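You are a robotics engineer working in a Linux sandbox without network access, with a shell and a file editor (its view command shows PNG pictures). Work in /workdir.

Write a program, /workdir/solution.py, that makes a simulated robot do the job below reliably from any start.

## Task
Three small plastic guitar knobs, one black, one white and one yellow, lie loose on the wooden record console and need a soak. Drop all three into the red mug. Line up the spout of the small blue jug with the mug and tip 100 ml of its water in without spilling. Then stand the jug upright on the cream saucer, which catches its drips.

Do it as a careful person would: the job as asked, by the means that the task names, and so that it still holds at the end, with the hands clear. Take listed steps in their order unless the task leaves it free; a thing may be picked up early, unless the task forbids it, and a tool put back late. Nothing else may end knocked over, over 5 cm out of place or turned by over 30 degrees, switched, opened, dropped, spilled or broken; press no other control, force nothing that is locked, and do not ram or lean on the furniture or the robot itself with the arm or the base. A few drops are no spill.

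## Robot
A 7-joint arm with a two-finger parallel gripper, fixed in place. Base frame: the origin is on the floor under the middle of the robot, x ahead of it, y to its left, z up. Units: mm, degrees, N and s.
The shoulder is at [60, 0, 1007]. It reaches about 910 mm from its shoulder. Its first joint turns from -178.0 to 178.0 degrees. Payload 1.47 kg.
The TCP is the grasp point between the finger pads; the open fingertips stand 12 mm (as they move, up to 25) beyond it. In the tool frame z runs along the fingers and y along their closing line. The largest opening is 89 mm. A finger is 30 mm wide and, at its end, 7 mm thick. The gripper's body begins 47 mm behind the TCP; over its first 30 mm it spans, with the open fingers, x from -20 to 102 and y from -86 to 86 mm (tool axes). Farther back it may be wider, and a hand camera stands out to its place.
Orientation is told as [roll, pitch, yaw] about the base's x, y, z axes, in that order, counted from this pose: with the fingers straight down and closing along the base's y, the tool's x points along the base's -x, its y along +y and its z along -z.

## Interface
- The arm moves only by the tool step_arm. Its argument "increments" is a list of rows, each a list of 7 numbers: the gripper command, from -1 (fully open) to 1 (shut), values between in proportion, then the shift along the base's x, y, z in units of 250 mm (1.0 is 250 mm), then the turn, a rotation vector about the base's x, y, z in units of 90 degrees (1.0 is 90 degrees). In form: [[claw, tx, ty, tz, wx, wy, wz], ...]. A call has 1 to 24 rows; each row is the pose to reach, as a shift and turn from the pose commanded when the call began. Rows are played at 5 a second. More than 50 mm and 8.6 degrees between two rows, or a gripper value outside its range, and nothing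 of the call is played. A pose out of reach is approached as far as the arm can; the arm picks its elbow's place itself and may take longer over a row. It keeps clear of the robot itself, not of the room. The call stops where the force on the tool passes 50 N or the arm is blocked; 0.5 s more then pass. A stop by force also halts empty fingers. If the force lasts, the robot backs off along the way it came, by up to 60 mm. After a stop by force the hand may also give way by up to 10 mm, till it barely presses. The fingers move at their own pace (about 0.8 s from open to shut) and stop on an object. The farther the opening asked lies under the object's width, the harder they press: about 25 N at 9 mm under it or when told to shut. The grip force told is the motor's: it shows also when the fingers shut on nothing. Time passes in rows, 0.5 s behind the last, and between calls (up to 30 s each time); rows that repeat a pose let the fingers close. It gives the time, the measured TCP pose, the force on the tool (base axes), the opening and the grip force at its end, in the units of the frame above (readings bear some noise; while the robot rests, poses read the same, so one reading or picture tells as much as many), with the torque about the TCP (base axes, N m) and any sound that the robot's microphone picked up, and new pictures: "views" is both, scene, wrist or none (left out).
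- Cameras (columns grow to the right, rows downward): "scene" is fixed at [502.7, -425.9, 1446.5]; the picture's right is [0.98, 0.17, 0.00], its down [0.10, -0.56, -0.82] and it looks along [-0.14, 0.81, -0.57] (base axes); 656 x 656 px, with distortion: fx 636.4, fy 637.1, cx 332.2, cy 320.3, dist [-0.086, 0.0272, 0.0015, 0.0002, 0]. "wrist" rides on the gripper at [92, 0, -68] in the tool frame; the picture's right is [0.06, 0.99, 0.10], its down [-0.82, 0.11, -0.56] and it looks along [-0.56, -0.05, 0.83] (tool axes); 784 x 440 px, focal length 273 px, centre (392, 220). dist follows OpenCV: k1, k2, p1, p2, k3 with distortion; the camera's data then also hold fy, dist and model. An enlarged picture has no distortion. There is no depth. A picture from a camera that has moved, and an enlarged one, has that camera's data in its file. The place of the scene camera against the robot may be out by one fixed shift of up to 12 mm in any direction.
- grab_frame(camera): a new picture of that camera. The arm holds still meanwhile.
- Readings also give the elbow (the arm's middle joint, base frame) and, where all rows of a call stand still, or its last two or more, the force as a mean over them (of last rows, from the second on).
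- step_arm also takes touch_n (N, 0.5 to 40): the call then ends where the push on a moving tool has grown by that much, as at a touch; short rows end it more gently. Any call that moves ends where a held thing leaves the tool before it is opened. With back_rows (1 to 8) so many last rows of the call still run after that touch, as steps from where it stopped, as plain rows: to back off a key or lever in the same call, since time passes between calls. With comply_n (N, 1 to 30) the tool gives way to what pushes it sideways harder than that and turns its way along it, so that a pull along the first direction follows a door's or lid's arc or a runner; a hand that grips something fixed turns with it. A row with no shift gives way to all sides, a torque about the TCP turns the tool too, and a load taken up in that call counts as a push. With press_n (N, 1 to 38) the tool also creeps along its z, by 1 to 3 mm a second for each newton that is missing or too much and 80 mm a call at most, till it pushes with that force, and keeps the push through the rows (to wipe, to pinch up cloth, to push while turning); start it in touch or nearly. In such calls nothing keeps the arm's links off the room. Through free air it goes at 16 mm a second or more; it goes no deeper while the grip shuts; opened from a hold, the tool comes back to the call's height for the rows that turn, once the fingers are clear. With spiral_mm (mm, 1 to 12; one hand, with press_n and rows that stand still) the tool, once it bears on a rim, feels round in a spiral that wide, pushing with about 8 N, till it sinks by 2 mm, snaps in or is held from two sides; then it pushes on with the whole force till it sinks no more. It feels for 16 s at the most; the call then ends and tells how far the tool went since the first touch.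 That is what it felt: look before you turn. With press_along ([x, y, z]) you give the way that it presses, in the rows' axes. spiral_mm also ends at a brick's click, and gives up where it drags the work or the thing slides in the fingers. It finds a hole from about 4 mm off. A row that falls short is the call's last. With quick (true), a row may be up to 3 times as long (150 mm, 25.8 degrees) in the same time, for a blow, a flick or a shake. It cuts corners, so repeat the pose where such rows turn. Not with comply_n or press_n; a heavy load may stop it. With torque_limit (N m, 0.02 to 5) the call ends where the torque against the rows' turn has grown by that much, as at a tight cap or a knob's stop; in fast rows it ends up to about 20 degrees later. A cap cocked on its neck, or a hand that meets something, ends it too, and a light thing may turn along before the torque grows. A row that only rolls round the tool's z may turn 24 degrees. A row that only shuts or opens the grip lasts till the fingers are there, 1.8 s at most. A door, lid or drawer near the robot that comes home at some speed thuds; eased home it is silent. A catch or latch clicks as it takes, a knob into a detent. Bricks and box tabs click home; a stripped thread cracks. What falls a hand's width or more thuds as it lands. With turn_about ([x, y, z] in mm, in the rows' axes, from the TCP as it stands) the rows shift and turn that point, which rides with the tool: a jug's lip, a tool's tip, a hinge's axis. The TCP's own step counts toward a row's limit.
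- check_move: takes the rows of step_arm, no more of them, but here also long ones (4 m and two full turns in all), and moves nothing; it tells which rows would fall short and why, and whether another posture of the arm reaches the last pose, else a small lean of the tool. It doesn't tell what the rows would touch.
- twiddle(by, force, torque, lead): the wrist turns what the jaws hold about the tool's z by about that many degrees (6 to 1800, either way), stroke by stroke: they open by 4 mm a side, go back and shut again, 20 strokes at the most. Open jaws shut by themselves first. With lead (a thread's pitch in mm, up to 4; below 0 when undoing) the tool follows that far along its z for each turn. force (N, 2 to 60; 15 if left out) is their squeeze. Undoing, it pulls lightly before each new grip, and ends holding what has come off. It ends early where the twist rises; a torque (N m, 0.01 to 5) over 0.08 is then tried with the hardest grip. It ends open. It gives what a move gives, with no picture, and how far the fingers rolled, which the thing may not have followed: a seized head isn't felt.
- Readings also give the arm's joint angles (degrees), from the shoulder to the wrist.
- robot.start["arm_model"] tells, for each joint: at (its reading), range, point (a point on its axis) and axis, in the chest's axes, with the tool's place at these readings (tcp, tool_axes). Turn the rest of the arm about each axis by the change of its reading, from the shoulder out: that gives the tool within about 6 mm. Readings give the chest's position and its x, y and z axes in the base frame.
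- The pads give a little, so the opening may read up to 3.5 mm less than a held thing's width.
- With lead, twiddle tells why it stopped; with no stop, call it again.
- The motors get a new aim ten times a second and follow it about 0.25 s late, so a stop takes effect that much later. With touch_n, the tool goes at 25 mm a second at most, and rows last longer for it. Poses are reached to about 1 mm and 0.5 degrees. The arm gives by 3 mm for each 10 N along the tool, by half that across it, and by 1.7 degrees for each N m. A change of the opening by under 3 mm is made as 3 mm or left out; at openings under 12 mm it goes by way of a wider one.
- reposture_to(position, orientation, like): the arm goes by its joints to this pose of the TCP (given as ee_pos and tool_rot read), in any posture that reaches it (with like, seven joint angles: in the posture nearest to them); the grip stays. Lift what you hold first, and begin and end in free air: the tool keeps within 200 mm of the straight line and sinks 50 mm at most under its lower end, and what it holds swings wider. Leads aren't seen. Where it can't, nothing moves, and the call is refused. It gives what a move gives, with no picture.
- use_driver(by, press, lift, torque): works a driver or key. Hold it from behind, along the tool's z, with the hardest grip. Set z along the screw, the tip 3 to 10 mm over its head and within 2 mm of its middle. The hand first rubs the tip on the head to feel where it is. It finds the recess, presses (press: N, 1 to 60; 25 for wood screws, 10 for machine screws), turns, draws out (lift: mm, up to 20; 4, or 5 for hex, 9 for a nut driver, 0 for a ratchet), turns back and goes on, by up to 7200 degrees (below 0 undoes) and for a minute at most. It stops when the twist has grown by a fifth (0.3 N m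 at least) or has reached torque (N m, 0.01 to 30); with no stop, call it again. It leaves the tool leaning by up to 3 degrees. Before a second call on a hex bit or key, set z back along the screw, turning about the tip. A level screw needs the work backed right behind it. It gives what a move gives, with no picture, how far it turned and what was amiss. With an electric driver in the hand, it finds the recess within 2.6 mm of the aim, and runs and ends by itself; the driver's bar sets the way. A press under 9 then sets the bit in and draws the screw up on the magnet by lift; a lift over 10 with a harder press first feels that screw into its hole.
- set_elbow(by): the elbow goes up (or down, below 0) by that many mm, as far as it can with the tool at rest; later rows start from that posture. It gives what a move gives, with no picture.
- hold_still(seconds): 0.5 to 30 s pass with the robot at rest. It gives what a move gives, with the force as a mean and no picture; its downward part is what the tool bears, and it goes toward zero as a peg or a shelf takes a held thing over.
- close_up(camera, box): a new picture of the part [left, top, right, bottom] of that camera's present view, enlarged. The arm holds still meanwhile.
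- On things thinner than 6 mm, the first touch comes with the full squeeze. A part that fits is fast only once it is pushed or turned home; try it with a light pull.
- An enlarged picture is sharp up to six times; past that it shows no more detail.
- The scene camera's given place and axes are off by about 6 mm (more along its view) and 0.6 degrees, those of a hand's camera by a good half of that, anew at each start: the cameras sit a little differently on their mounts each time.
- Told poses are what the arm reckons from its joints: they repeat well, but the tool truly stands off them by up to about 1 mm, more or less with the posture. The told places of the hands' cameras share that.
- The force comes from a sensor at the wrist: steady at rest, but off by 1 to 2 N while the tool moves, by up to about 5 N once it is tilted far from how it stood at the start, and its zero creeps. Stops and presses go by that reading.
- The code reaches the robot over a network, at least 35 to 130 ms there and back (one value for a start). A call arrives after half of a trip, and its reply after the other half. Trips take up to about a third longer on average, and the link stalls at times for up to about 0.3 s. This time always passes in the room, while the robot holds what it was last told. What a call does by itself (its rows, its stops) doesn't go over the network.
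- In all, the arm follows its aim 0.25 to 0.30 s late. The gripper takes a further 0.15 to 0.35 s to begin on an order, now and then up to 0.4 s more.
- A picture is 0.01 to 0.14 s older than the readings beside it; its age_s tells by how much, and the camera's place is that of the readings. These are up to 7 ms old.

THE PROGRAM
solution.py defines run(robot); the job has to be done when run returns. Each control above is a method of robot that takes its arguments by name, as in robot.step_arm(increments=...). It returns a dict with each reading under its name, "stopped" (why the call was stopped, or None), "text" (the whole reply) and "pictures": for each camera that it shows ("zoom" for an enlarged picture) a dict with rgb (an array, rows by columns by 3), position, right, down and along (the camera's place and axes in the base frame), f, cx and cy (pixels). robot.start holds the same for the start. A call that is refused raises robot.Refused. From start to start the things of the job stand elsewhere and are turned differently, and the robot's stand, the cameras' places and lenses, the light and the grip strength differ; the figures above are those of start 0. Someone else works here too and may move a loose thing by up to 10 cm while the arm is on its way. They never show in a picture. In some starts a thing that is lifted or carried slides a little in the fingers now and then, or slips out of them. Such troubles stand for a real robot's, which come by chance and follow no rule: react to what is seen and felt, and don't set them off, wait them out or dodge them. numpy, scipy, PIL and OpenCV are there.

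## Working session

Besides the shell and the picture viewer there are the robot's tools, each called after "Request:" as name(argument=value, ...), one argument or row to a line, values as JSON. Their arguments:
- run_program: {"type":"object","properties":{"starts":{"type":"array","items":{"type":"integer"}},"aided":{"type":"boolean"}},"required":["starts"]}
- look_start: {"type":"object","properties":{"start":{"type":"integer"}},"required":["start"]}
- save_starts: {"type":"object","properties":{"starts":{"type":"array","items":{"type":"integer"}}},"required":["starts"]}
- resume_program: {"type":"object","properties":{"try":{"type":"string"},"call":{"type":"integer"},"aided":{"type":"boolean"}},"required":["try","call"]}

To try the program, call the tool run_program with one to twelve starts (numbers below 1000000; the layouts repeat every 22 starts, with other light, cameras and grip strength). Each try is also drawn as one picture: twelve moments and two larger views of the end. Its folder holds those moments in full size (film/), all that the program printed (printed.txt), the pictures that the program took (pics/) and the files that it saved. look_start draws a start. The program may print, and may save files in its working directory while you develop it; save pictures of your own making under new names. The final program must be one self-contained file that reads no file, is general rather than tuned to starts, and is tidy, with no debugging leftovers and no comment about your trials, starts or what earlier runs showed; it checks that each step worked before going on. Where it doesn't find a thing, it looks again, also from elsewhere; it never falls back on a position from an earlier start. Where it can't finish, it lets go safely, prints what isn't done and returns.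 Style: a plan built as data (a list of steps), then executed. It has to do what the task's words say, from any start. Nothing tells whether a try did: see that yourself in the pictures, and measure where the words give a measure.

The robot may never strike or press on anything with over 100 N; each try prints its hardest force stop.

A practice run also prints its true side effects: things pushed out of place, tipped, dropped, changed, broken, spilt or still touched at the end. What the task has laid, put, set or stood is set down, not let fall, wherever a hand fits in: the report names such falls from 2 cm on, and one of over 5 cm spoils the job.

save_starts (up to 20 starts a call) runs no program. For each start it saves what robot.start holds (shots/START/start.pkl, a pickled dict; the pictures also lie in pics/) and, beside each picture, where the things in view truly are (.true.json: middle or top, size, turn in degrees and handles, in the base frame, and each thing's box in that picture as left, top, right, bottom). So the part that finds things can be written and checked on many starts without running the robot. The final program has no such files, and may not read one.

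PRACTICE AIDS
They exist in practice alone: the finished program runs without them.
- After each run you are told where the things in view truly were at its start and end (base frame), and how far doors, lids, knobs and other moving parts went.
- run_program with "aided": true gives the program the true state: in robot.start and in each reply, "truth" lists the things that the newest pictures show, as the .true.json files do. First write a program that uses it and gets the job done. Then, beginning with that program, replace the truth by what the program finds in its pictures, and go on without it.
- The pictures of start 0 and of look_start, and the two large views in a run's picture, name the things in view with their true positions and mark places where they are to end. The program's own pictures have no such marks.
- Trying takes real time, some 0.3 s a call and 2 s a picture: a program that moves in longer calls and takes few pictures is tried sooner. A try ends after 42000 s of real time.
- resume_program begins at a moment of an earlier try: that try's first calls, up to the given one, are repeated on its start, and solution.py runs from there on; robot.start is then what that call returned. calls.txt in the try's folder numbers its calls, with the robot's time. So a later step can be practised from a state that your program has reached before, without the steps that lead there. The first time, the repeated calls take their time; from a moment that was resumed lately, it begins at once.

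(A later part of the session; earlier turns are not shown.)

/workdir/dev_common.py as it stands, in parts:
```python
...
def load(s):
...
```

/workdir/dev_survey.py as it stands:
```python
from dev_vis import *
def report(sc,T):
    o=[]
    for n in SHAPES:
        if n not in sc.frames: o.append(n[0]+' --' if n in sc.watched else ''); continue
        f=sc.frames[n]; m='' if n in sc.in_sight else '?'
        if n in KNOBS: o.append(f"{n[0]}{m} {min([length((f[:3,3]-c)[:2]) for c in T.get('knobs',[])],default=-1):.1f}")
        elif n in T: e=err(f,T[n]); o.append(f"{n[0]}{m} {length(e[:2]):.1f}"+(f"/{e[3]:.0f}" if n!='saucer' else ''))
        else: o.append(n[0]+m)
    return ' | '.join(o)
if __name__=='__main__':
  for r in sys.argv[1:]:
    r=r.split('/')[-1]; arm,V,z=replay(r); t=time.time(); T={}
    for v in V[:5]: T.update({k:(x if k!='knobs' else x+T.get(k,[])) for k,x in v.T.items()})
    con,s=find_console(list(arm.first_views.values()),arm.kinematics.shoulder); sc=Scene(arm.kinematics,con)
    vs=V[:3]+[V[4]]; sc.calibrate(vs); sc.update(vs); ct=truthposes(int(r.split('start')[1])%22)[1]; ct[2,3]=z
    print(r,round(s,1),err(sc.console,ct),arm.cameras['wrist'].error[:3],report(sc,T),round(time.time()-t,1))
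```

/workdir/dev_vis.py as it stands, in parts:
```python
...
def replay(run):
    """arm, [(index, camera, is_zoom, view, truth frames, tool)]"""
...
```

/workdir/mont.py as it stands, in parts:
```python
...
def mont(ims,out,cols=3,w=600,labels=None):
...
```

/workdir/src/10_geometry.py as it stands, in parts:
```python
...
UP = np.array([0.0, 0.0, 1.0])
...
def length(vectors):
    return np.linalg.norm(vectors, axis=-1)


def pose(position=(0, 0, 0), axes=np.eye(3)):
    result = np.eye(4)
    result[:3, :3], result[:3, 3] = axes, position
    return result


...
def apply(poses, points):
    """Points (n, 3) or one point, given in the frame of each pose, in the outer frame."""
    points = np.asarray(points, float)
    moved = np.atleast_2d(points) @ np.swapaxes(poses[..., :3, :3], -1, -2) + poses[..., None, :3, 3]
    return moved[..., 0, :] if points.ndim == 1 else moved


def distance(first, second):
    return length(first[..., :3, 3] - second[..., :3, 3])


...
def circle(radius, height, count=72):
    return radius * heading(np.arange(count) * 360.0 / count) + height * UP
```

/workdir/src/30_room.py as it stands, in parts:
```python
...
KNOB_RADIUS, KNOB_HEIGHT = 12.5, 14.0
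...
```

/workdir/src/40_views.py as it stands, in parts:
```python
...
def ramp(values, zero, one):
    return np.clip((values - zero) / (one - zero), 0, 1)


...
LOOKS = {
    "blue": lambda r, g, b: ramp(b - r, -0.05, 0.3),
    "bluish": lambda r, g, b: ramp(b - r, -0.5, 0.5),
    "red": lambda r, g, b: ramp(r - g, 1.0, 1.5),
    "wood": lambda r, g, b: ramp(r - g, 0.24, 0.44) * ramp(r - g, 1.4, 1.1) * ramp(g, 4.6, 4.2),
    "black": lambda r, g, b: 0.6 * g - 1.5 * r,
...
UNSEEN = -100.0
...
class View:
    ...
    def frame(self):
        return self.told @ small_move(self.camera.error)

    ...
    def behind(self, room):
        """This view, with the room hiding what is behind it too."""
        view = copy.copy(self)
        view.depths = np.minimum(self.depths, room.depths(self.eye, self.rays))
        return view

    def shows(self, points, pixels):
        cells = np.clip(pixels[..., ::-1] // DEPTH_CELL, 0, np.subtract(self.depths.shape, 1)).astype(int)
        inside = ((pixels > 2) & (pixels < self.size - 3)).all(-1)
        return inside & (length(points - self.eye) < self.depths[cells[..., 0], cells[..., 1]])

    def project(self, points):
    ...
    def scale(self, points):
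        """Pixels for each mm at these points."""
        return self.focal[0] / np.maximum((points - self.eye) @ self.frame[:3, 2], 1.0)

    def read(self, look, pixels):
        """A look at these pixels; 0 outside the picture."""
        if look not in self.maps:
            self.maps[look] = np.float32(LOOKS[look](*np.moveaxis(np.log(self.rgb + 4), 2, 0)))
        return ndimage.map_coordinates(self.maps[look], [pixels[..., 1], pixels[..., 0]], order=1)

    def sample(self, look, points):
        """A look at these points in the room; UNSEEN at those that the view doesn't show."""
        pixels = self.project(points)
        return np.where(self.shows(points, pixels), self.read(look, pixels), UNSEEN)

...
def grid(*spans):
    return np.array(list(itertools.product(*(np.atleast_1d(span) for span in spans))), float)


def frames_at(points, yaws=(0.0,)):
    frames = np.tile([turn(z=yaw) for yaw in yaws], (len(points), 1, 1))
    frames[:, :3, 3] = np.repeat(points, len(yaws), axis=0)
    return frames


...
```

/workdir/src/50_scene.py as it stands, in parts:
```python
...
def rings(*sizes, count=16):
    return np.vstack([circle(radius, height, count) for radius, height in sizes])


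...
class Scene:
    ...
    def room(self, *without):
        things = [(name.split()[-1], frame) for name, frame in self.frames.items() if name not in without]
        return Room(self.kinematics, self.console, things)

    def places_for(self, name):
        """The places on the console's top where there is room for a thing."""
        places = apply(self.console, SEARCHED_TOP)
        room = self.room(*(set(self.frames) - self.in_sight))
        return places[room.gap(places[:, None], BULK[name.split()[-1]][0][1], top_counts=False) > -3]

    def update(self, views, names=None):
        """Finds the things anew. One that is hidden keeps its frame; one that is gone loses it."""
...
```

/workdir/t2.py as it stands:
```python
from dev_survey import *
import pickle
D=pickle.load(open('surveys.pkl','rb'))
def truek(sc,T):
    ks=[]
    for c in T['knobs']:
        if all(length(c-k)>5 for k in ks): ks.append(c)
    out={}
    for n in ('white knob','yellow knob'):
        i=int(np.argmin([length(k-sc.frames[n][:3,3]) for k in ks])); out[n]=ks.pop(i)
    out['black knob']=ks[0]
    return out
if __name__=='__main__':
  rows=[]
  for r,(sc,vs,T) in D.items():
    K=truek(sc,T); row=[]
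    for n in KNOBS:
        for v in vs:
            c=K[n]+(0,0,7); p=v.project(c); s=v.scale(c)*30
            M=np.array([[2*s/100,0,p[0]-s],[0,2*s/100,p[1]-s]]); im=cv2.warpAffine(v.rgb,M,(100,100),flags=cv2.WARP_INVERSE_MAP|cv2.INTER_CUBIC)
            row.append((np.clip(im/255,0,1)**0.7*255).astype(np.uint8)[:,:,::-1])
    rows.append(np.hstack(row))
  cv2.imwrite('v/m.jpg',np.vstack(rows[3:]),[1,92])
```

View /workdir/v/m.jpg

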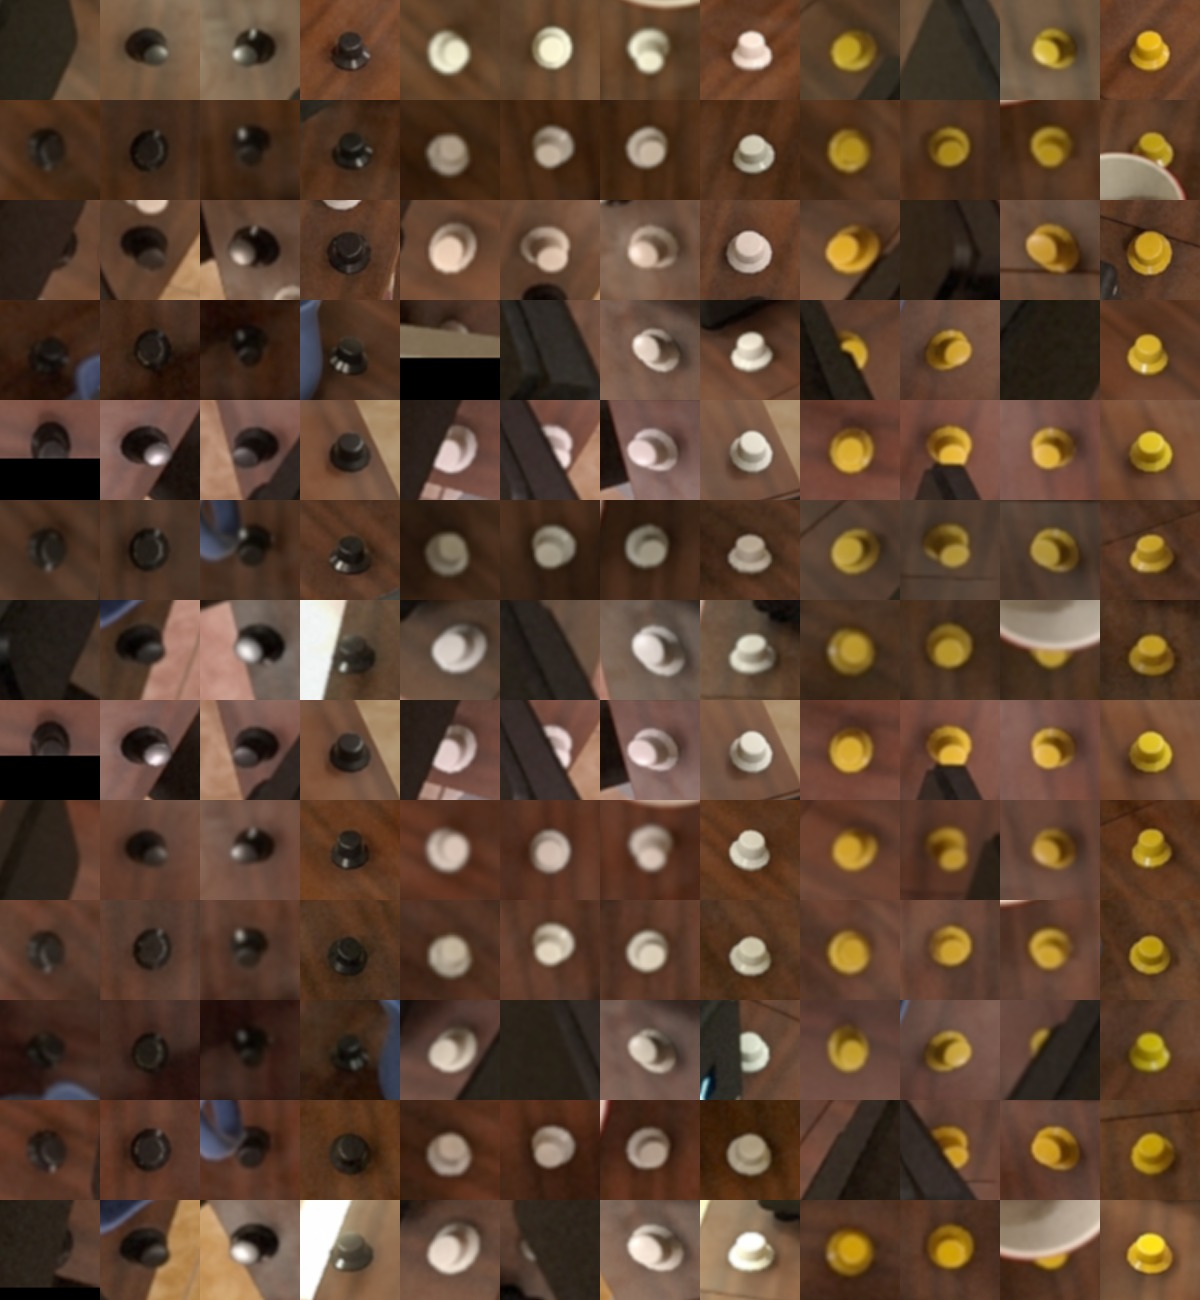

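```bash
cd /workdir && cat > t3.py <<'E'
from t2 import *
KNOB_FACE, KNOB_FRINGE, KNOB_SURROUND = rings((4, 12), (9.5, 3), count=8), rings((16,3)), rings((22, 5), count=12)
def lk(name,frames,views):
    look=name.split()[0]
    total, seen = np.zeros((2, len(frames)))
    for view in views:
        face = np.sort(view.sample(look, apply(frames, KNOB_FACE)))
        around = apply(frames, KNOB_SURROUND); pixels=view.project(around)
        contrast = face[:, -7] - np.sort(view.read(look, pixels))[:, -3]
        score = 2.5*np.tanh(np.maximum(1.6*contrast-0.3,-0.4))
        shown = (face[:, 3] > UNSEEN) & ((score>0)|(view.shows(around,pixels).sum(1)>9))
        total += shown*score; seen+=shown
    return total/(seen+0.3)
def centre(name,frame,views):
    look=name.split()[0]
    frames=frame@frames_at(grid(np.arange(-10,11),np.arange(-10,11),0)); total=0
    for view in views:
        w=lk(name,frame[None],[view])[0]
        if w<=0: continue
        face,fringe=(view.read(look,view.project(apply(frames,p))) for p in (rings((6,13),(7,5),(11,1.5)),rings((14.5,1.5),(18,3))))
        lo,hi=np.percentile(face,[25,80]) if 0 else (np.median(fringe),np.percentile(face,80))
        total=total+w*(ramp(face,lo,hi).mean(1)-ramp(fringe,lo,hi).mean(1))
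    return frames[np.argmax(total)]
if __name__=='__main__':
  for n in KNOBS:
    print(n)
    for r,(sc,vs,T) in D.items():
        K=truek(sc,T); sc.in_sight={'mug','jug','saucer'}; sc.frames.update({k:pose((*c[:2],sc.console[2,3])) for k,c in K.items()}); P=sc.places_for(n); d=length(P-K[n]); o=[]
        for g in ([0,1,2,3],[0],[1],[2],[3]):
            V=[vs[i].behind(sc.room(n)) for i in g]; F_=frames_at(P); s=lk(n,F_,V); e=length((centre(n,F_[np.where(d<15,s,-9).argmax()],V)[:3,3]-K[n])[:2])
            o.append((s[d<15].max(),s[d>25].max(),e))
        print('  ',r[9:],*(f'{a:4.1f}/{b:.1f}'+(f' e{e:.0f}' if a>0 else ' --') for a,b,e in o))
E
python t3.py; python - <<'E'
import json,glob,numpy as np
S={}
for f in glob.glob('/workdir/shots/*/pics/*scene*.true.json'):
    d=json.load(open(f)); d=d if isinstance(d,list) else d.get('things',d)
    for t in d: S.setdefault(t['name'],set()).add(tuple(t['size']))
for k in ('mug','milk jug','saucer','guitar knob'): print(k,sorted(S[k])[:12])
E
```

```text
black knob
   29  1.9/0.9 e1  1.6/0.6 e1  1.4/0.6 e7  1.9/0.7 e9  1.8/0.9 e6
   3  1.8/0.6 e2  1.6/0.3 e2  1.7/0.5 e3  1.7/0.5 e1  1.6/1.6 e1
   44  1.9/0.7 e1  1.8/0.2 e3  1.9/0.3 e8  1.9/0.7 e7  1.7/0.3 e1
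   48  1.8/0.4 e2  0.0/0.2 --  1.9/0.3 e8  1.9/0.7 e7  1.8/0.4 e1
   50  1.8/1.0 e1  1.5/0.3 e2  1.6/1.0 e2  1.4/1.3 e3  1.7/0.5 e1
   51  1.9/0.7 e2  0.0/0.7 --  0.0/0.7 --  1.8/0.6 e10  1.7/0.9 e2
   52  1.1/1.0 e3  1.4/0.9 e3  1.1/0.8 e1  1.3/1.4 e8  1.4/1.1 e6
   59  2.0/0.9 e3  1.8/0.2 e7  1.9/0.4 e9  1.8/0.9 e7  1.9/0.7 e1
   61  1.9/0.8 e2  1.6/0.6 e1  1.6/0.6 e2  1.5/0.9 e4  1.7/0.7 e3
   63  1.4/1.5 e7  0.0/0.2 --  1.8/0.5 e12  1.9/0.4 e12  1.5/1.7 e10
   59  1.9/0.7 e3  0.0/0.3 --  1.9/0.3 e9  1.8/0.7 e8  1.9/0.9 e3
   70  1.9/0.6 e1  0.0/0.3 --  1.9/0.5 e8  1.9/0.6 e7  1.8/0.4 e1
   72  1.8/0.6 e2  1.5/0.3 e3  1.5/0.6 e1  1.7/0.9 e1  1.7/0.4 e3
   74  1.3/1.1 e4  1.2/0.8 e4  1.2/1.0 e2  1.2/1.3 e10  1.0/1.3 e4
   83  2.0/1.5 e1  1.7/0.3 e1  1.7/0.7 e1  0.0/0.7 --  1.8/1.5 e1
   85  1.7/0.8 e4  0.0/0.1 --  1.8/0.4 e9  1.9/0.8 e11  1.6/0.7 e8
white knob
   29  1.8/0.0 e2  1.7/0.0 e2  1.7/0.0 e2  1.2/1.0 e3  1.6/0.0 e1
   3  2.0/0.0 e2  1.7/0.0 e1  1.7/0.4 e2  1.7/1.2 e2  1.7/0.0 e2
   44  2.0/0.0 e2  1.7/1.0 e2  1.7/1.3 e2  0.0/0.0 --  1.7/0.0 e2
   48  2.0/0.0 e1  1.7/0.0 e2  1.7/0.8 e2  1.7/0.0 e1  1.7/0.0 e2
   50  2.0/0.1 e2  1.6/1.3 e2  1.7/1.1 e2  1.7/1.3 e2  1.7/0.0 e2
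   51  1.9/0.0 e0  1.7/0.2 e1  1.7/0.0 e2  1.3/0.5 e2  1.7/0.0 e1
   52  1.8/0.7 e1  0.0/0.7 --  0.0/0.9 --  1.5/0.0 e0  1.7/0.0 e4
   59  1.6/0.0 e3  0.0/0.2 --  0.0/1.1 --  1.5/0.0 e2  1.5/0.0 e3
   61  1.8/0.0 e1  1.2/0.9 e0  1.7/0.5 e0  1.6/0.3 e2  1.7/0.2 e2
   63  1.8/1.1 e1  1.7/1.6 e0  0.0/0.0 --  1.4/0.1 e0  1.6/1.1 e3
   59  1.5/0.0 e3  0.0/0.0 --  0.0/1.0 --  1.5/0.0 e2  1.5/0.0 e3
   70  2.0/0.1 e1  1.7/1.5 e0  1.7/1.2 e1  1.7/0.1 e2  1.7/0.3 e2
   72  2.0/0.6 e3  1.7/1.3 e2  1.7/1.2 e3  1.7/1.2 e3  1.7/0.6 e3
   74  1.5/0.1 e1  0.0/0.1 --  0.0/1.3 --  1.5/0.1 e1  0.0/0.0 --
   83  2.0/0.0 e1  1.7/0.0 e1  1.7/0.0 e1  1.7/0.0 e1  1.7/0.4 e1
   85  1.1/0.0 e1  1.7/0.0 e1  0.0/0.0 --  1.1/0.2 e1  0.0/0.3 e2
yellow knob
   29  2.0/0.0 e0  1.7/0.0 e2  0.0/0.0 --  1.7/0.0 e1  1.7/0.0 e1
   3  2.0/0.0 e1  1.7/0.0 e1  0.0/0.0 --  1.7/0.0 e1  1.7/0.0 e3
   44  2.0/0.0 e1  1.7/0.0 e2  1.7/0.0 e1  1.7/0.0 e1  1.7/0.0 e2
   48  1.9/0.0 e0  1.7/0.0 e1  0.0/0.0 --  1.5/0.0 e6  1.7/0.0 e1
   50  2.0/0.0 e1  1.7/0.0 e1  1.7/0.0 e1  1.7/0.0 e3  1.7/0.0 e2
   51  1.8/0.0 e1  1.6/0.0 e1  0.0/0.0 --  1.4/0.0 e3  1.7/0.0 e1
   52  1.8/0.0 e1  0.0/0.0 --  1.6/0.0 e1  0.0/0.0 --  1.7/0.0 e3
   59  1.9/0.0 e1  1.6/0.0 e2  1.6/0.0 e3  1.5/0.0 e3  1.7/0.0 e1
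   61  1.3/0.0 e3  1.3/0.0 e3  0.8/0.0 e5  0.8/0.0 e3  1.7/0.0 e3
   63  1.9/0.0 e1  1.6/0.0 e3  1.6/0.0 e1  0.0/0.0 --  1.7/0.0 e1
   59  1.8/0.0 e1  1.6/0.0 e2  1.6/0.0 e3  1.4/0.0 e3  1.7/0.0 e0
   70  1.6/0.0 e2  1.6/0.0 e2  1.5/0.0 e4  1.2/0.0 e6  1.7/0.0 e2
   72  1.9/0.0 e1  1.6/0.0 e2  1.7/0.0 e4  1.6/0.0 e2  1.7/0.0 e5
   74  1.7/0.0 e3  1.6/0.0 e4  1.1/0.0 e3  0.0/0.0 --  1.7/0.0 e2
   83  1.9/0.0 e2  0.0/0.0 --  0.0/0.0 --  1.7/0.0 e3  1.7/0.0 e3
   85  2.0/0.0 e1  1.7/0.0 e0  1.7/0.0 e4  0.7/0.0 e4  1.7/0.0 e1Traceback (most recent call last):
  File "<stdin>", line 5, in <module>
KeyError: 'size'
```

```bash
cd /workdir && cat > t4.py <<'E'
from t3 import *
def crop(v,c,n=100,mm=45):
    p=v.project(c); s=v.scale(c)*mm
    M=np.array([[2*s/n,0,p[0]-s],[0,2*s/n,p[1]-s]]); im=cv2.warpAffine(v.rgb,M,(n,n),flags=cv2.WARP_INVERSE_MAP|cv2.INTER_CUBIC)
    return (np.clip(im/255,0,1)**0.7*255).astype(np.uint8)[:,:,::-1].copy()
if __name__=='__main__':
  ims=[];lab=[]
  for n in KNOBS[:2]:
    for r,(sc,vs,T) in D.items():
        K=truek(sc,T); sc.in_sight={'mug','jug','saucer'}; sc.frames.update({k:pose((*c[:2],sc.console[2,3])) for k,c in K.items()}); P=sc.places_for(n); d=length(P-K[n]); o=[]
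        for i,v in enumerate(vs):
            s=np.where(d>25,lk(n,frames_at(P),[v.behind(sc.room(n))]),0)
            if s.max()>0.85: ims.append(crop(v,P[s.argmax()]+(0,0,7))); lab.append(f'{n[0]}{r[9:]}.{i} {s.max():.1f}')
  mont.mont(ims,'v/m.jpg',10,120,lab)
E
python t4.py; python - <<'E'
import json,glob,numpy as np
S={}
for f in glob.glob('/workdir/shots/*/pics/*scene*.true.json'):
    d=json.load(open(f)); d=d if isinstance(d,list) else d.get('things',d)
    for t in d:
        if t['name'] in ('mug','milk jug','saucer','guitar knob'): S.setdefault(t['name'],[]).append(t)
for k in S: print(S[k][0]); print(set(round(t['foot_top_z'][1]-t['foot_top_z'][0]) for t in S[k] if 'foot_top_z' in t))
E
```

```text
{'name': 'guitar knob', 'centre': [434.0, 312.0, 759.0], 'size': [26.0, 26.0, 14.0], 'yaw': -163.0, 'tilt': 0, 'foot_top_z': [752.0, 766.0], 'box': [314, 406, 333, 424]}
{13, 14, 15}
{'name': 'mug', 'centre': [569.0, 519.0, 800.0], 'size': [116.0, 78.0, 95.0], 'yaw': -130.0, 'tilt': 0, 'foot_top_z': [752.0, 847.0], 'handles': [[535.0, 478.0, 808.0]], 'box': [94, 325, 183, 414]}
{95}
{'name': 'milk jug', 'centre': [319.0, 281.0, 802.0], 'size': [115.0, 75.0, 100.0], 'yaw': -65.0, 'tilt': 0, 'foot_top_z': [752.0, 852.0], 'handles': [[342.0, 232.0, 816.0]], 'box': [348, 403, 418, 498]}
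{100}
{'name': 'saucer', 'centre': [668.0, 356.0, 762.0], 'size': [150.0, 148.0, 20.0], 'yaw': -134.0, 'tilt': 0, 'foot_top_z': [752.0, 772.0], 'box': [185, 283, 281, 346]}
{20}
```

View /workdir/v/m.jpg

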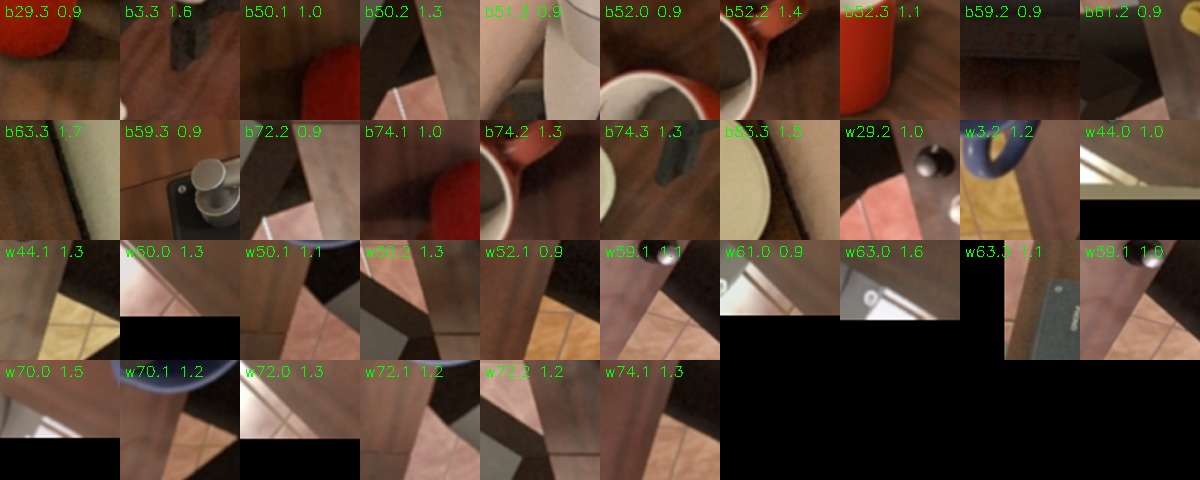

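```bash
cd /workdir && cat > t5.py <<'E'
from t3 import *
LOOKS["grey"]=lambda r,g,b: 0.8*(g+b)-1.3*r
KL={"black knob":["black","grey"],"white knob":["white"],"yellow knob":["yellow"]}
def roundness(name,places,view,sharp=False):
    outward=circle(1,0,16)
    sight=places-view.eye
    cap=(13*sight/np.abs(sight[:,2:])*(1,1,0))[:,None]+8.0*outward
    rim=places[:,None]+UP+np.where((cap*outward).sum(-1,keepdims=True)>KNOB_RADIUS,cap,KNOB_RADIUS*outward)
    inner,outer=view.project(rim-3*outward),view.project(rim+4*outward)
    c=np.max([view.read(look,inner)-view.read(look,outer) for look in KL[name]],0)
    shown=view.shows(rim+8*UP,inner)&view.shows(rim+8*UP,outer)
    return (np.tanh(np.maximum(c-0.06,0)/0.25)*shown).mean(1),shown.mean(1)
def fine(name,places,views):
    total,seen=np.zeros((2,len(places)))
    for v in views:
        s,sh=roundness(name,places,v); e=np.maximum(4*(s-0.42),-1); use=(sh>0.9)|(e>0)
        total+=use*e; seen+=use
    return total/(seen+0.3)
def peaks(P,s,k=6):
    out=[]; s=s.copy()
    while len(out)<k and s.max()>0:
        out.append(P[s.argmax()]); s[length(P-out[-1])<16]=0
    return out
NEAR=grid(np.arange(-10.5,11,1.5),np.arange(-10.5,11,1.5),0)
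if __name__=='__main__':
  for n in KNOBS[:2]:
    print(n)
    for r,(sc,vs,T) in D.items():
        K=truek(sc,T); sc.in_sight={'mug','jug','saucer'}; sc.frames.update({k:pose((*c[:2],sc.console[2,3])) for k,c in K.items()}); P=sc.places_for(n); o=[]
        for g in ([0,1,2,3],[0],[1],[2],[3]):
            V=[vs[i].behind(sc.room(n)) for i in g]; s=lk(n,frames_at(P),V)
            Q=np.vstack([p+NEAR for p in peaks(P,s)]+[P[:1]]); s=fine(n,Q,V); d=length((Q-K[n])[:,:2]); st=np.where(d<15,s,0)
            o.append((st.max(),s[d>25].max(),d[st.argmax()]))
        print('  ',r[9:],*(f'{a:4.1f}/{max(b,0):.1f}'+(f' e{e:.0f}' if a>0 else ' --') for a,b,e in o))
E
python t5.py
```

```text
black knob
   29  1.8/0.8 e5  1.8/0.2 e2  0.6/0.4 e8  1.7/0.8 e4  1.7/0.7 e2
   3  2.1/0.6 e1  1.8/0.5 e2  1.8/0.6 e2  1.8/0.8 e1  1.8/0.5 e2
   44  2.1/0.5 e1  1.7/0.1 e1  1.8/0.9 e2  1.8/0.9 e3  1.8/0.5 e1
   48  2.0/0.4 e2  0.0/0.0 --  1.7/0.3 e2  1.7/0.6 e2  1.8/0.1 e0
   50  1.9/0.5 e2  1.8/0.4 e2  1.8/0.1 e1  1.7/1.1 e5  1.0/0.5 e5
   51  2.0/0.5 e2  0.0/0.9 --  0.0/0.7 --  1.7/0.7 e3  1.8/0.8 e2
   52  1.9/0.4 e1  1.7/0.7 e1  1.8/0.7 e2  1.7/0.5 e1  1.3/0.3 e4
   59  1.5/0.5 e3  0.8/0.2 e7  1.8/0.5 e4  1.1/0.8 e3  1.8/0.3 e1
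   61  1.4/0.4 e2  1.8/0.1 e0  1.8/0.2 e1  0.8/0.9 e5  0.8/0.6 e3
   63  1.9/0.7 e4  0.0/0.1 --  1.7/0.9 e5  1.8/0.0 e6  1.7/0.8 e4
   59  1.5/0.6 e4  0.0/0.6 --  1.8/0.7 e4  0.8/0.6 e5  1.8/0.3 e1
   70  2.0/0.5 e2  0.0/0.0 --  1.8/0.5 e3  1.7/0.6 e3  1.8/0.5 e1
   72  2.1/1.0 e2  1.7/0.9 e2  1.8/0.6 e2  1.7/0.7 e2  1.8/1.2 e2
   74  2.0/0.7 e4  1.7/0.7 e3  1.7/0.7 e1  1.7/0.4 e3  1.7/0.5 e4
   83  2.1/1.3 e1  1.8/0.1 e1  1.8/0.5 e2  0.0/0.5 --  1.8/1.2 e1
   85  2.0/0.3 e1  0.0/0.2 --  1.8/0.7 e1  1.8/0.3 e5  1.7/0.7 e3
white knob
   29  1.4/0.0 e2  1.5/0.0 e5  1.4/0.0 e3  1.4/0.0 e1  1.2/0.0 e3
   3  2.1/0.0 e2  1.8/0.0 e3  1.8/0.3 e3  1.8/0.3 e2  1.8/0.0 e1
   44  2.1/0.0 e3  1.8/0.0 e2  1.8/0.0 e3  0.0/0.0 --  1.8/0.0 e2
   48  2.2/0.0 e3  1.8/0.0 e2  1.8/0.0 e2  1.8/0.0 e3  1.8/0.0 e2
   50  2.1/0.1 e2  1.8/0.3 e1  1.7/0.0 e3  1.8/0.0 e2  1.8/0.0 e3
   51  1.4/0.0 e1  1.1/0.0 e3  1.1/0.0 e2  1.3/0.0 e2  1.8/0.0 e2
   52  1.7/0.0 e0  0.0/0.0 --  0.0/0.0 --  1.2/0.0 e0  1.8/0.0 e1
   59  1.9/0.0 e0  0.0/0.0 --  0.0/0.5 --  1.6/0.0 e1  1.8/0.0 e1
   61  1.7/0.0 e2  1.1/0.2 e2  1.7/0.8 e2  1.4/0.1 e2  1.8/0.0 e2
   63  1.5/0.0 e1  1.5/0.1 e2  0.0/0.0 --  1.3/0.1 e3  1.7/0.0 e4
   59  1.9/0.0 e2  0.0/0.0 --  0.0/0.0 --  1.7/0.0 e1  1.8/0.0 e2
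   70  2.1/0.0 e1  1.8/0.0 e1  1.8/0.0 e2  1.7/0.1 e3  1.8/0.0 e2
   72  2.1/0.0 e4  1.8/0.4 e2  1.8/0.0 e5  1.8/0.0 e3  1.8/0.0 e4
   74  1.0/0.0 e1  0.0/0.0 --  0.0/0.0 --  1.0/0.3 e1  0.0/0.0 --
   83  2.1/0.0 e2  1.8/0.0 e2  1.8/0.0 e3  1.6/0.0 e2  1.8/0.0 e2
   85  1.5/0.0 e2  1.5/0.0 e3  0.0/0.0 --  1.3/0.2 e2  1.4/0.0 e2
```

```bash
cd /workdir && cat > t6.py <<'E'
from t5 import *
def rimc(name,places,view,a,b):
    outward=circle(1,0,16)
    sight=places-view.eye
    cap=(13*sight/np.abs(sight[:,2:])*(1,1,0))[:,None]+8.0*outward
    rim=places[:,None]+UP+np.where((cap*outward).sum(-1,keepdims=True)>KNOB_RADIUS,cap,KNOB_RADIUS*outward)
    inner,outer=view.project(rim-a*outward),view.project(rim+b*outward)
    return np.max([view.read(look,inner)-view.read(look,outer) for look in KL[name]],0), view.shows(rim+8*UP,inner),view.shows(rim+8*UP,outer)
def fine(name,places,views,c0,c1,a,b,mid):
    total,seen=np.zeros((2,len(places)))
    for v in views:
        c,si,so=rimc(name,places,v,a,b); s=(np.tanh(np.maximum(c-c0,0)/c1)*si).mean(1); e=np.maximum(4*(s-mid),-1); use=((si&so).mean(1)>0.9)|(e>0)
        total+=use*e; seen+=use
    return total/(seen+0.3)
for n in KNOBS[:2]:
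  C=[]
  for r,(sc,vs,T) in D.items():
        K=truek(sc,T); sc.in_sight={'mug','jug','saucer'}; sc.frames.update({k:pose((*c[:2],sc.console[2,3])) for k,c in K.items()}); P=sc.places_for(n); o=[]
        for g in ([0,1,2,3],[0,3],[1,3],[2,3],[0],[1],[2],[3]):
            V=[vs[i].behind(sc.room(n)) for i in g]; s=lk(n,frames_at(P),V)
            Q=np.vstack([p+NEAR for p in peaks(P,s)]+[P[:1]]); C.append((V,Q,K[n],lk(n,frames_at(Q),V)))
  for par in [(0.06,.25,3,4,.42),(0.1,.35,3,4,.35),(0.12,.5,3,4,.3),(0.1,.35,2.5,2.5,.33),(0.15,.25,3,3,.35)]:
   for mix in (0,1):
    R=[]
    for V,Q,k,co in C:
        s=fine(n,Q,V,*par); s=np.minimum(s,co+0.7) if mix else s; d=length((Q-k)[:,:2]); st=np.where(d<15,s,0); q=Q[st.argmax()]+grid(np.arange(-6,6.1,.75),np.arange(-6,6.1,.75),0)
        w=[max(fine(n,q[len(q)//2][None],[v],*par)[0],0) for v in V]
        q=q[np.argmax(sum(x*np.tanh(rimc(n,q,v,1.5,1.5)[0]/.5).mean(1) for x,v in zip(w,V)))]
        R.append((st.max(),s[d>25].max(),d[st.argmax()],length((q-k)[:2])))
    R=np.array(R); m=R[:,0]>0
    print(n[0],par,mix,'true',np.percentile(R[m,0],[0,5,20,50]),'false',np.percentile(R[:,1],[80,95,100]),'err',np.percentile(R[m,2],[50,95,100]),np.percentile(R[m,3],[50,95,100]))
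E
python t6.py
```

```text
b (0.06, 0.25, 3, 4, 0.42) 0 true [1.1 1.6 1.7 1.8] false [1.  1.2 1.3] err [2.  4.7 6.3] [1.2 3.2 5.6]
b (0.06, 0.25, 3, 4, 0.42) 1 true [0.7 1.4 1.7 1.8] false [1.  1.1 1.3] err [2.3 5.1 6.6] [1.2 3.2 5.6]
b (0.1, 0.35, 3, 4, 0.35) 0 true [1.1 1.7 1.8 1.9] false [0.8 1.  1.3] err [2.  4.2 6.2] [1.2 3.2 5.6]
b (0.1, 0.35, 3, 4, 0.35) 1 true [0.7 1.4 1.7 1.9] false [0.8 1.  1.2] err [2.2 4.6 6.6] [1.2 3.2 5.6]
b (0.12, 0.5, 3, 4, 0.3) 0 true [1.  1.5 1.7 1.9] false [0.6 0.8 1.2] err [1.7 4.2 6.2] [1.2 3.3 5.6]
b (0.12, 0.5, 3, 4, 0.3) 1 true [0.7 1.3 1.6 1.8] false [0.6 0.8 1. ] err [2.2 4.7 6.6] [1.2 3.3 5.6]
b (0.1, 0.35, 2.5, 2.5, 0.33) 0 true [0.9 1.5 1.7 1.9] false [0.6 0.8 1. ] err [1.5 4.2 7.2] [1.2 3.2 5.6]
b (0.1, 0.35, 2.5, 2.5, 0.33) 1 true [0.7 1.3 1.6 1.9] false [0.6 0.8 1. ] err [1.9 4.6 6.6] [1.2 3.2 5.6]
b (0.15, 0.25, 3, 3, 0.35) 0 true [1.1 1.7 1.9 2. ] false [0.7 0.9 1.2] err [1.9 4.5 6.2] [1.2 3.2 5.6]
b (0.15, 0.25, 3, 3, 0.35) 1 true [0.7 1.4 1.8 2. ] false [0.7 0.9 1.1] err [2.1 4.8 6.6] [1.2 3.2 5.6]
w (0.06, 0.25, 3, 4, 0.42) 0 true [1.  1.3 1.5 1.8] false [0.  0.3 0.8] err [2.2 4.2 5. ] [1.3 2.8 3.1]
w (0.06, 0.25, 3, 4, 0.42) 1 true [0.9 1.2 1.5 1.8] false [0.  0.3 0.8] err [2.3 4.2 5. ] [1.3 2.8 3.1]
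w (0.1, 0.35, 3, 4, 0.35) 0 true [0.9 1.2 1.6 1.9] false [0.  0.4 0.8] err [2.2 3.9 4.5] [1.3 2.8 3. ]
w (0.1, 0.35, 3, 4, 0.35) 1 true [0.9 1.2 1.6 1.9] false [0.  0.4 0.8] err [2.2 3.9 4.5] [1.3 2.8 3. ]
w (0.12, 0.5, 3, 4, 0.3) 0 true [0.7 1.1 1.5 1.9] false [0.  0.3 0.7] err [2.  3.8 4.2] [1.3 2.9 3.2]
w (0.12, 0.5, 3, 4, 0.3) 1 true [0.7 1.1 1.5 1.9] false [0.  0.3 0.7] err [2.  3.8 4.2] [1.3 2.9 3.2]
w (0.1, 0.35, 2.5, 2.5, 0.33) 0 true [0.9 1.2 1.5 2. ] false [0.  0.2 0.5] err [1.6 3.  3.9] [1.3 2.9 3.2]
w (0.1, 0.35, 2.5, 2.5, 0.33) 1 true [0.7 1.2 1.5 2. ] false [0.  0.2 0.5] err [1.6 3.  3.9] [1.3 2.9 3.2]
w (0.15, 0.25, 3, 3, 0.35) 0 true [1.  1.2 1.6 2. ] false [0.  0.3 0.7] err [2.  3.3 4.2] [1.4 2.8 3. ]
w (0.15, 0.25, 3, 3, 0.35) 1 true [0.8 1.2 1.6 2. ] false [0.  0.3 0.7] err [2.  3.3 4.2] [1.4 2.8 3. ]
```

```bash
cd /workdir && cat > t7.py <<'E'
from dev_vis import *
ims=[]
for r in ('011_start29','011_start3'):
    arm,V,z=replay(r)
    W=[v for v in V if v.name=='wrist']
    ims+=[v.rgb[:,:,::-1].clip(0,255).astype(np.uint8).copy() for v in (W[3],W[8],W[-1])]
    prev={}
    for v in V:
        for k in ('mug','jug','saucer'):
            if k in v.T:
                if k in prev and distance(prev[k],v.T[k])>5: print(r,v.i,k,distance(prev[k],v.T[k]).round(),end='; ')
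                prev[k]=v.T[k]
    print()
mont.mont(ims,'v/m.jpg',3,520)
E
python t7.py; cat runs/011_start29/printed.txt runs/011_start3/printed.txt | cut -c1-200 | head -40
```

```text
011_start29 69 jug 230.0; 011_start29 74 jug 6.0; 011_start29 78 jug 5.0; 011_start29 82 jug 12.0; 011_start29 87 jug 155.0; 
011_start3 67 jug 38.0; 011_start3 72 jug 466.0; 011_start3 77 jug 11.0; 011_start3 85 jug 16.0; 
0 knob touch -2.2 18.4 False 18.4
1 knob touch -2.2 18.4 False 18.4
2 knob touch -0.7 17.6 False 17.6
hold (0, 35) 2.6
drift [-0.  0.  1. -0. -0.  0. -0.] [170.   0.  38.] [ 0.04  0.27 -3.42]
[-0.06  0.19 -2.68]
land True 0.6
calls 99 cpu 3
refused it found no way there; nothing moved
0 knob touch -2.0 17.6 False 16.4
1 knob touch -2.0 17.6 False 17.6
2 knob touch -0.5 16.8 False 16.8
hold (180, -8) 4.5
drift [-0.  0.  0. -0. -0.  1.  0.] [270.   0.  38.] [-2.63 -2.93 -2.  ]
[-0.04 -0.4  -3.19]
Traceback (most recent call last):
  File "solution.py", line 895, in run
    try: _run(p)
         ~~~~^^^
  File "solution.py", line 847, in run
    job.jug()
    ~~~~~~~^^
  File "solution.py", line 832, in jug
    arm.move(*way.path[:-1], mm=14, degrees=4)
    ~~~~~~~~^^^^^^^^^^^^^^^^^^^^^^^^^^^^^^^^^^
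  File "solution.py", line 494, in move
    stopped = self.play(densify([self.aim, *poses], mm, degrees))
  File "solution.py", line 488, in play
    raise Trouble("the arm fell short of its aim")
<run_path>.Trouble: the arm fell short of its aim

calls 91 cpu 6
```

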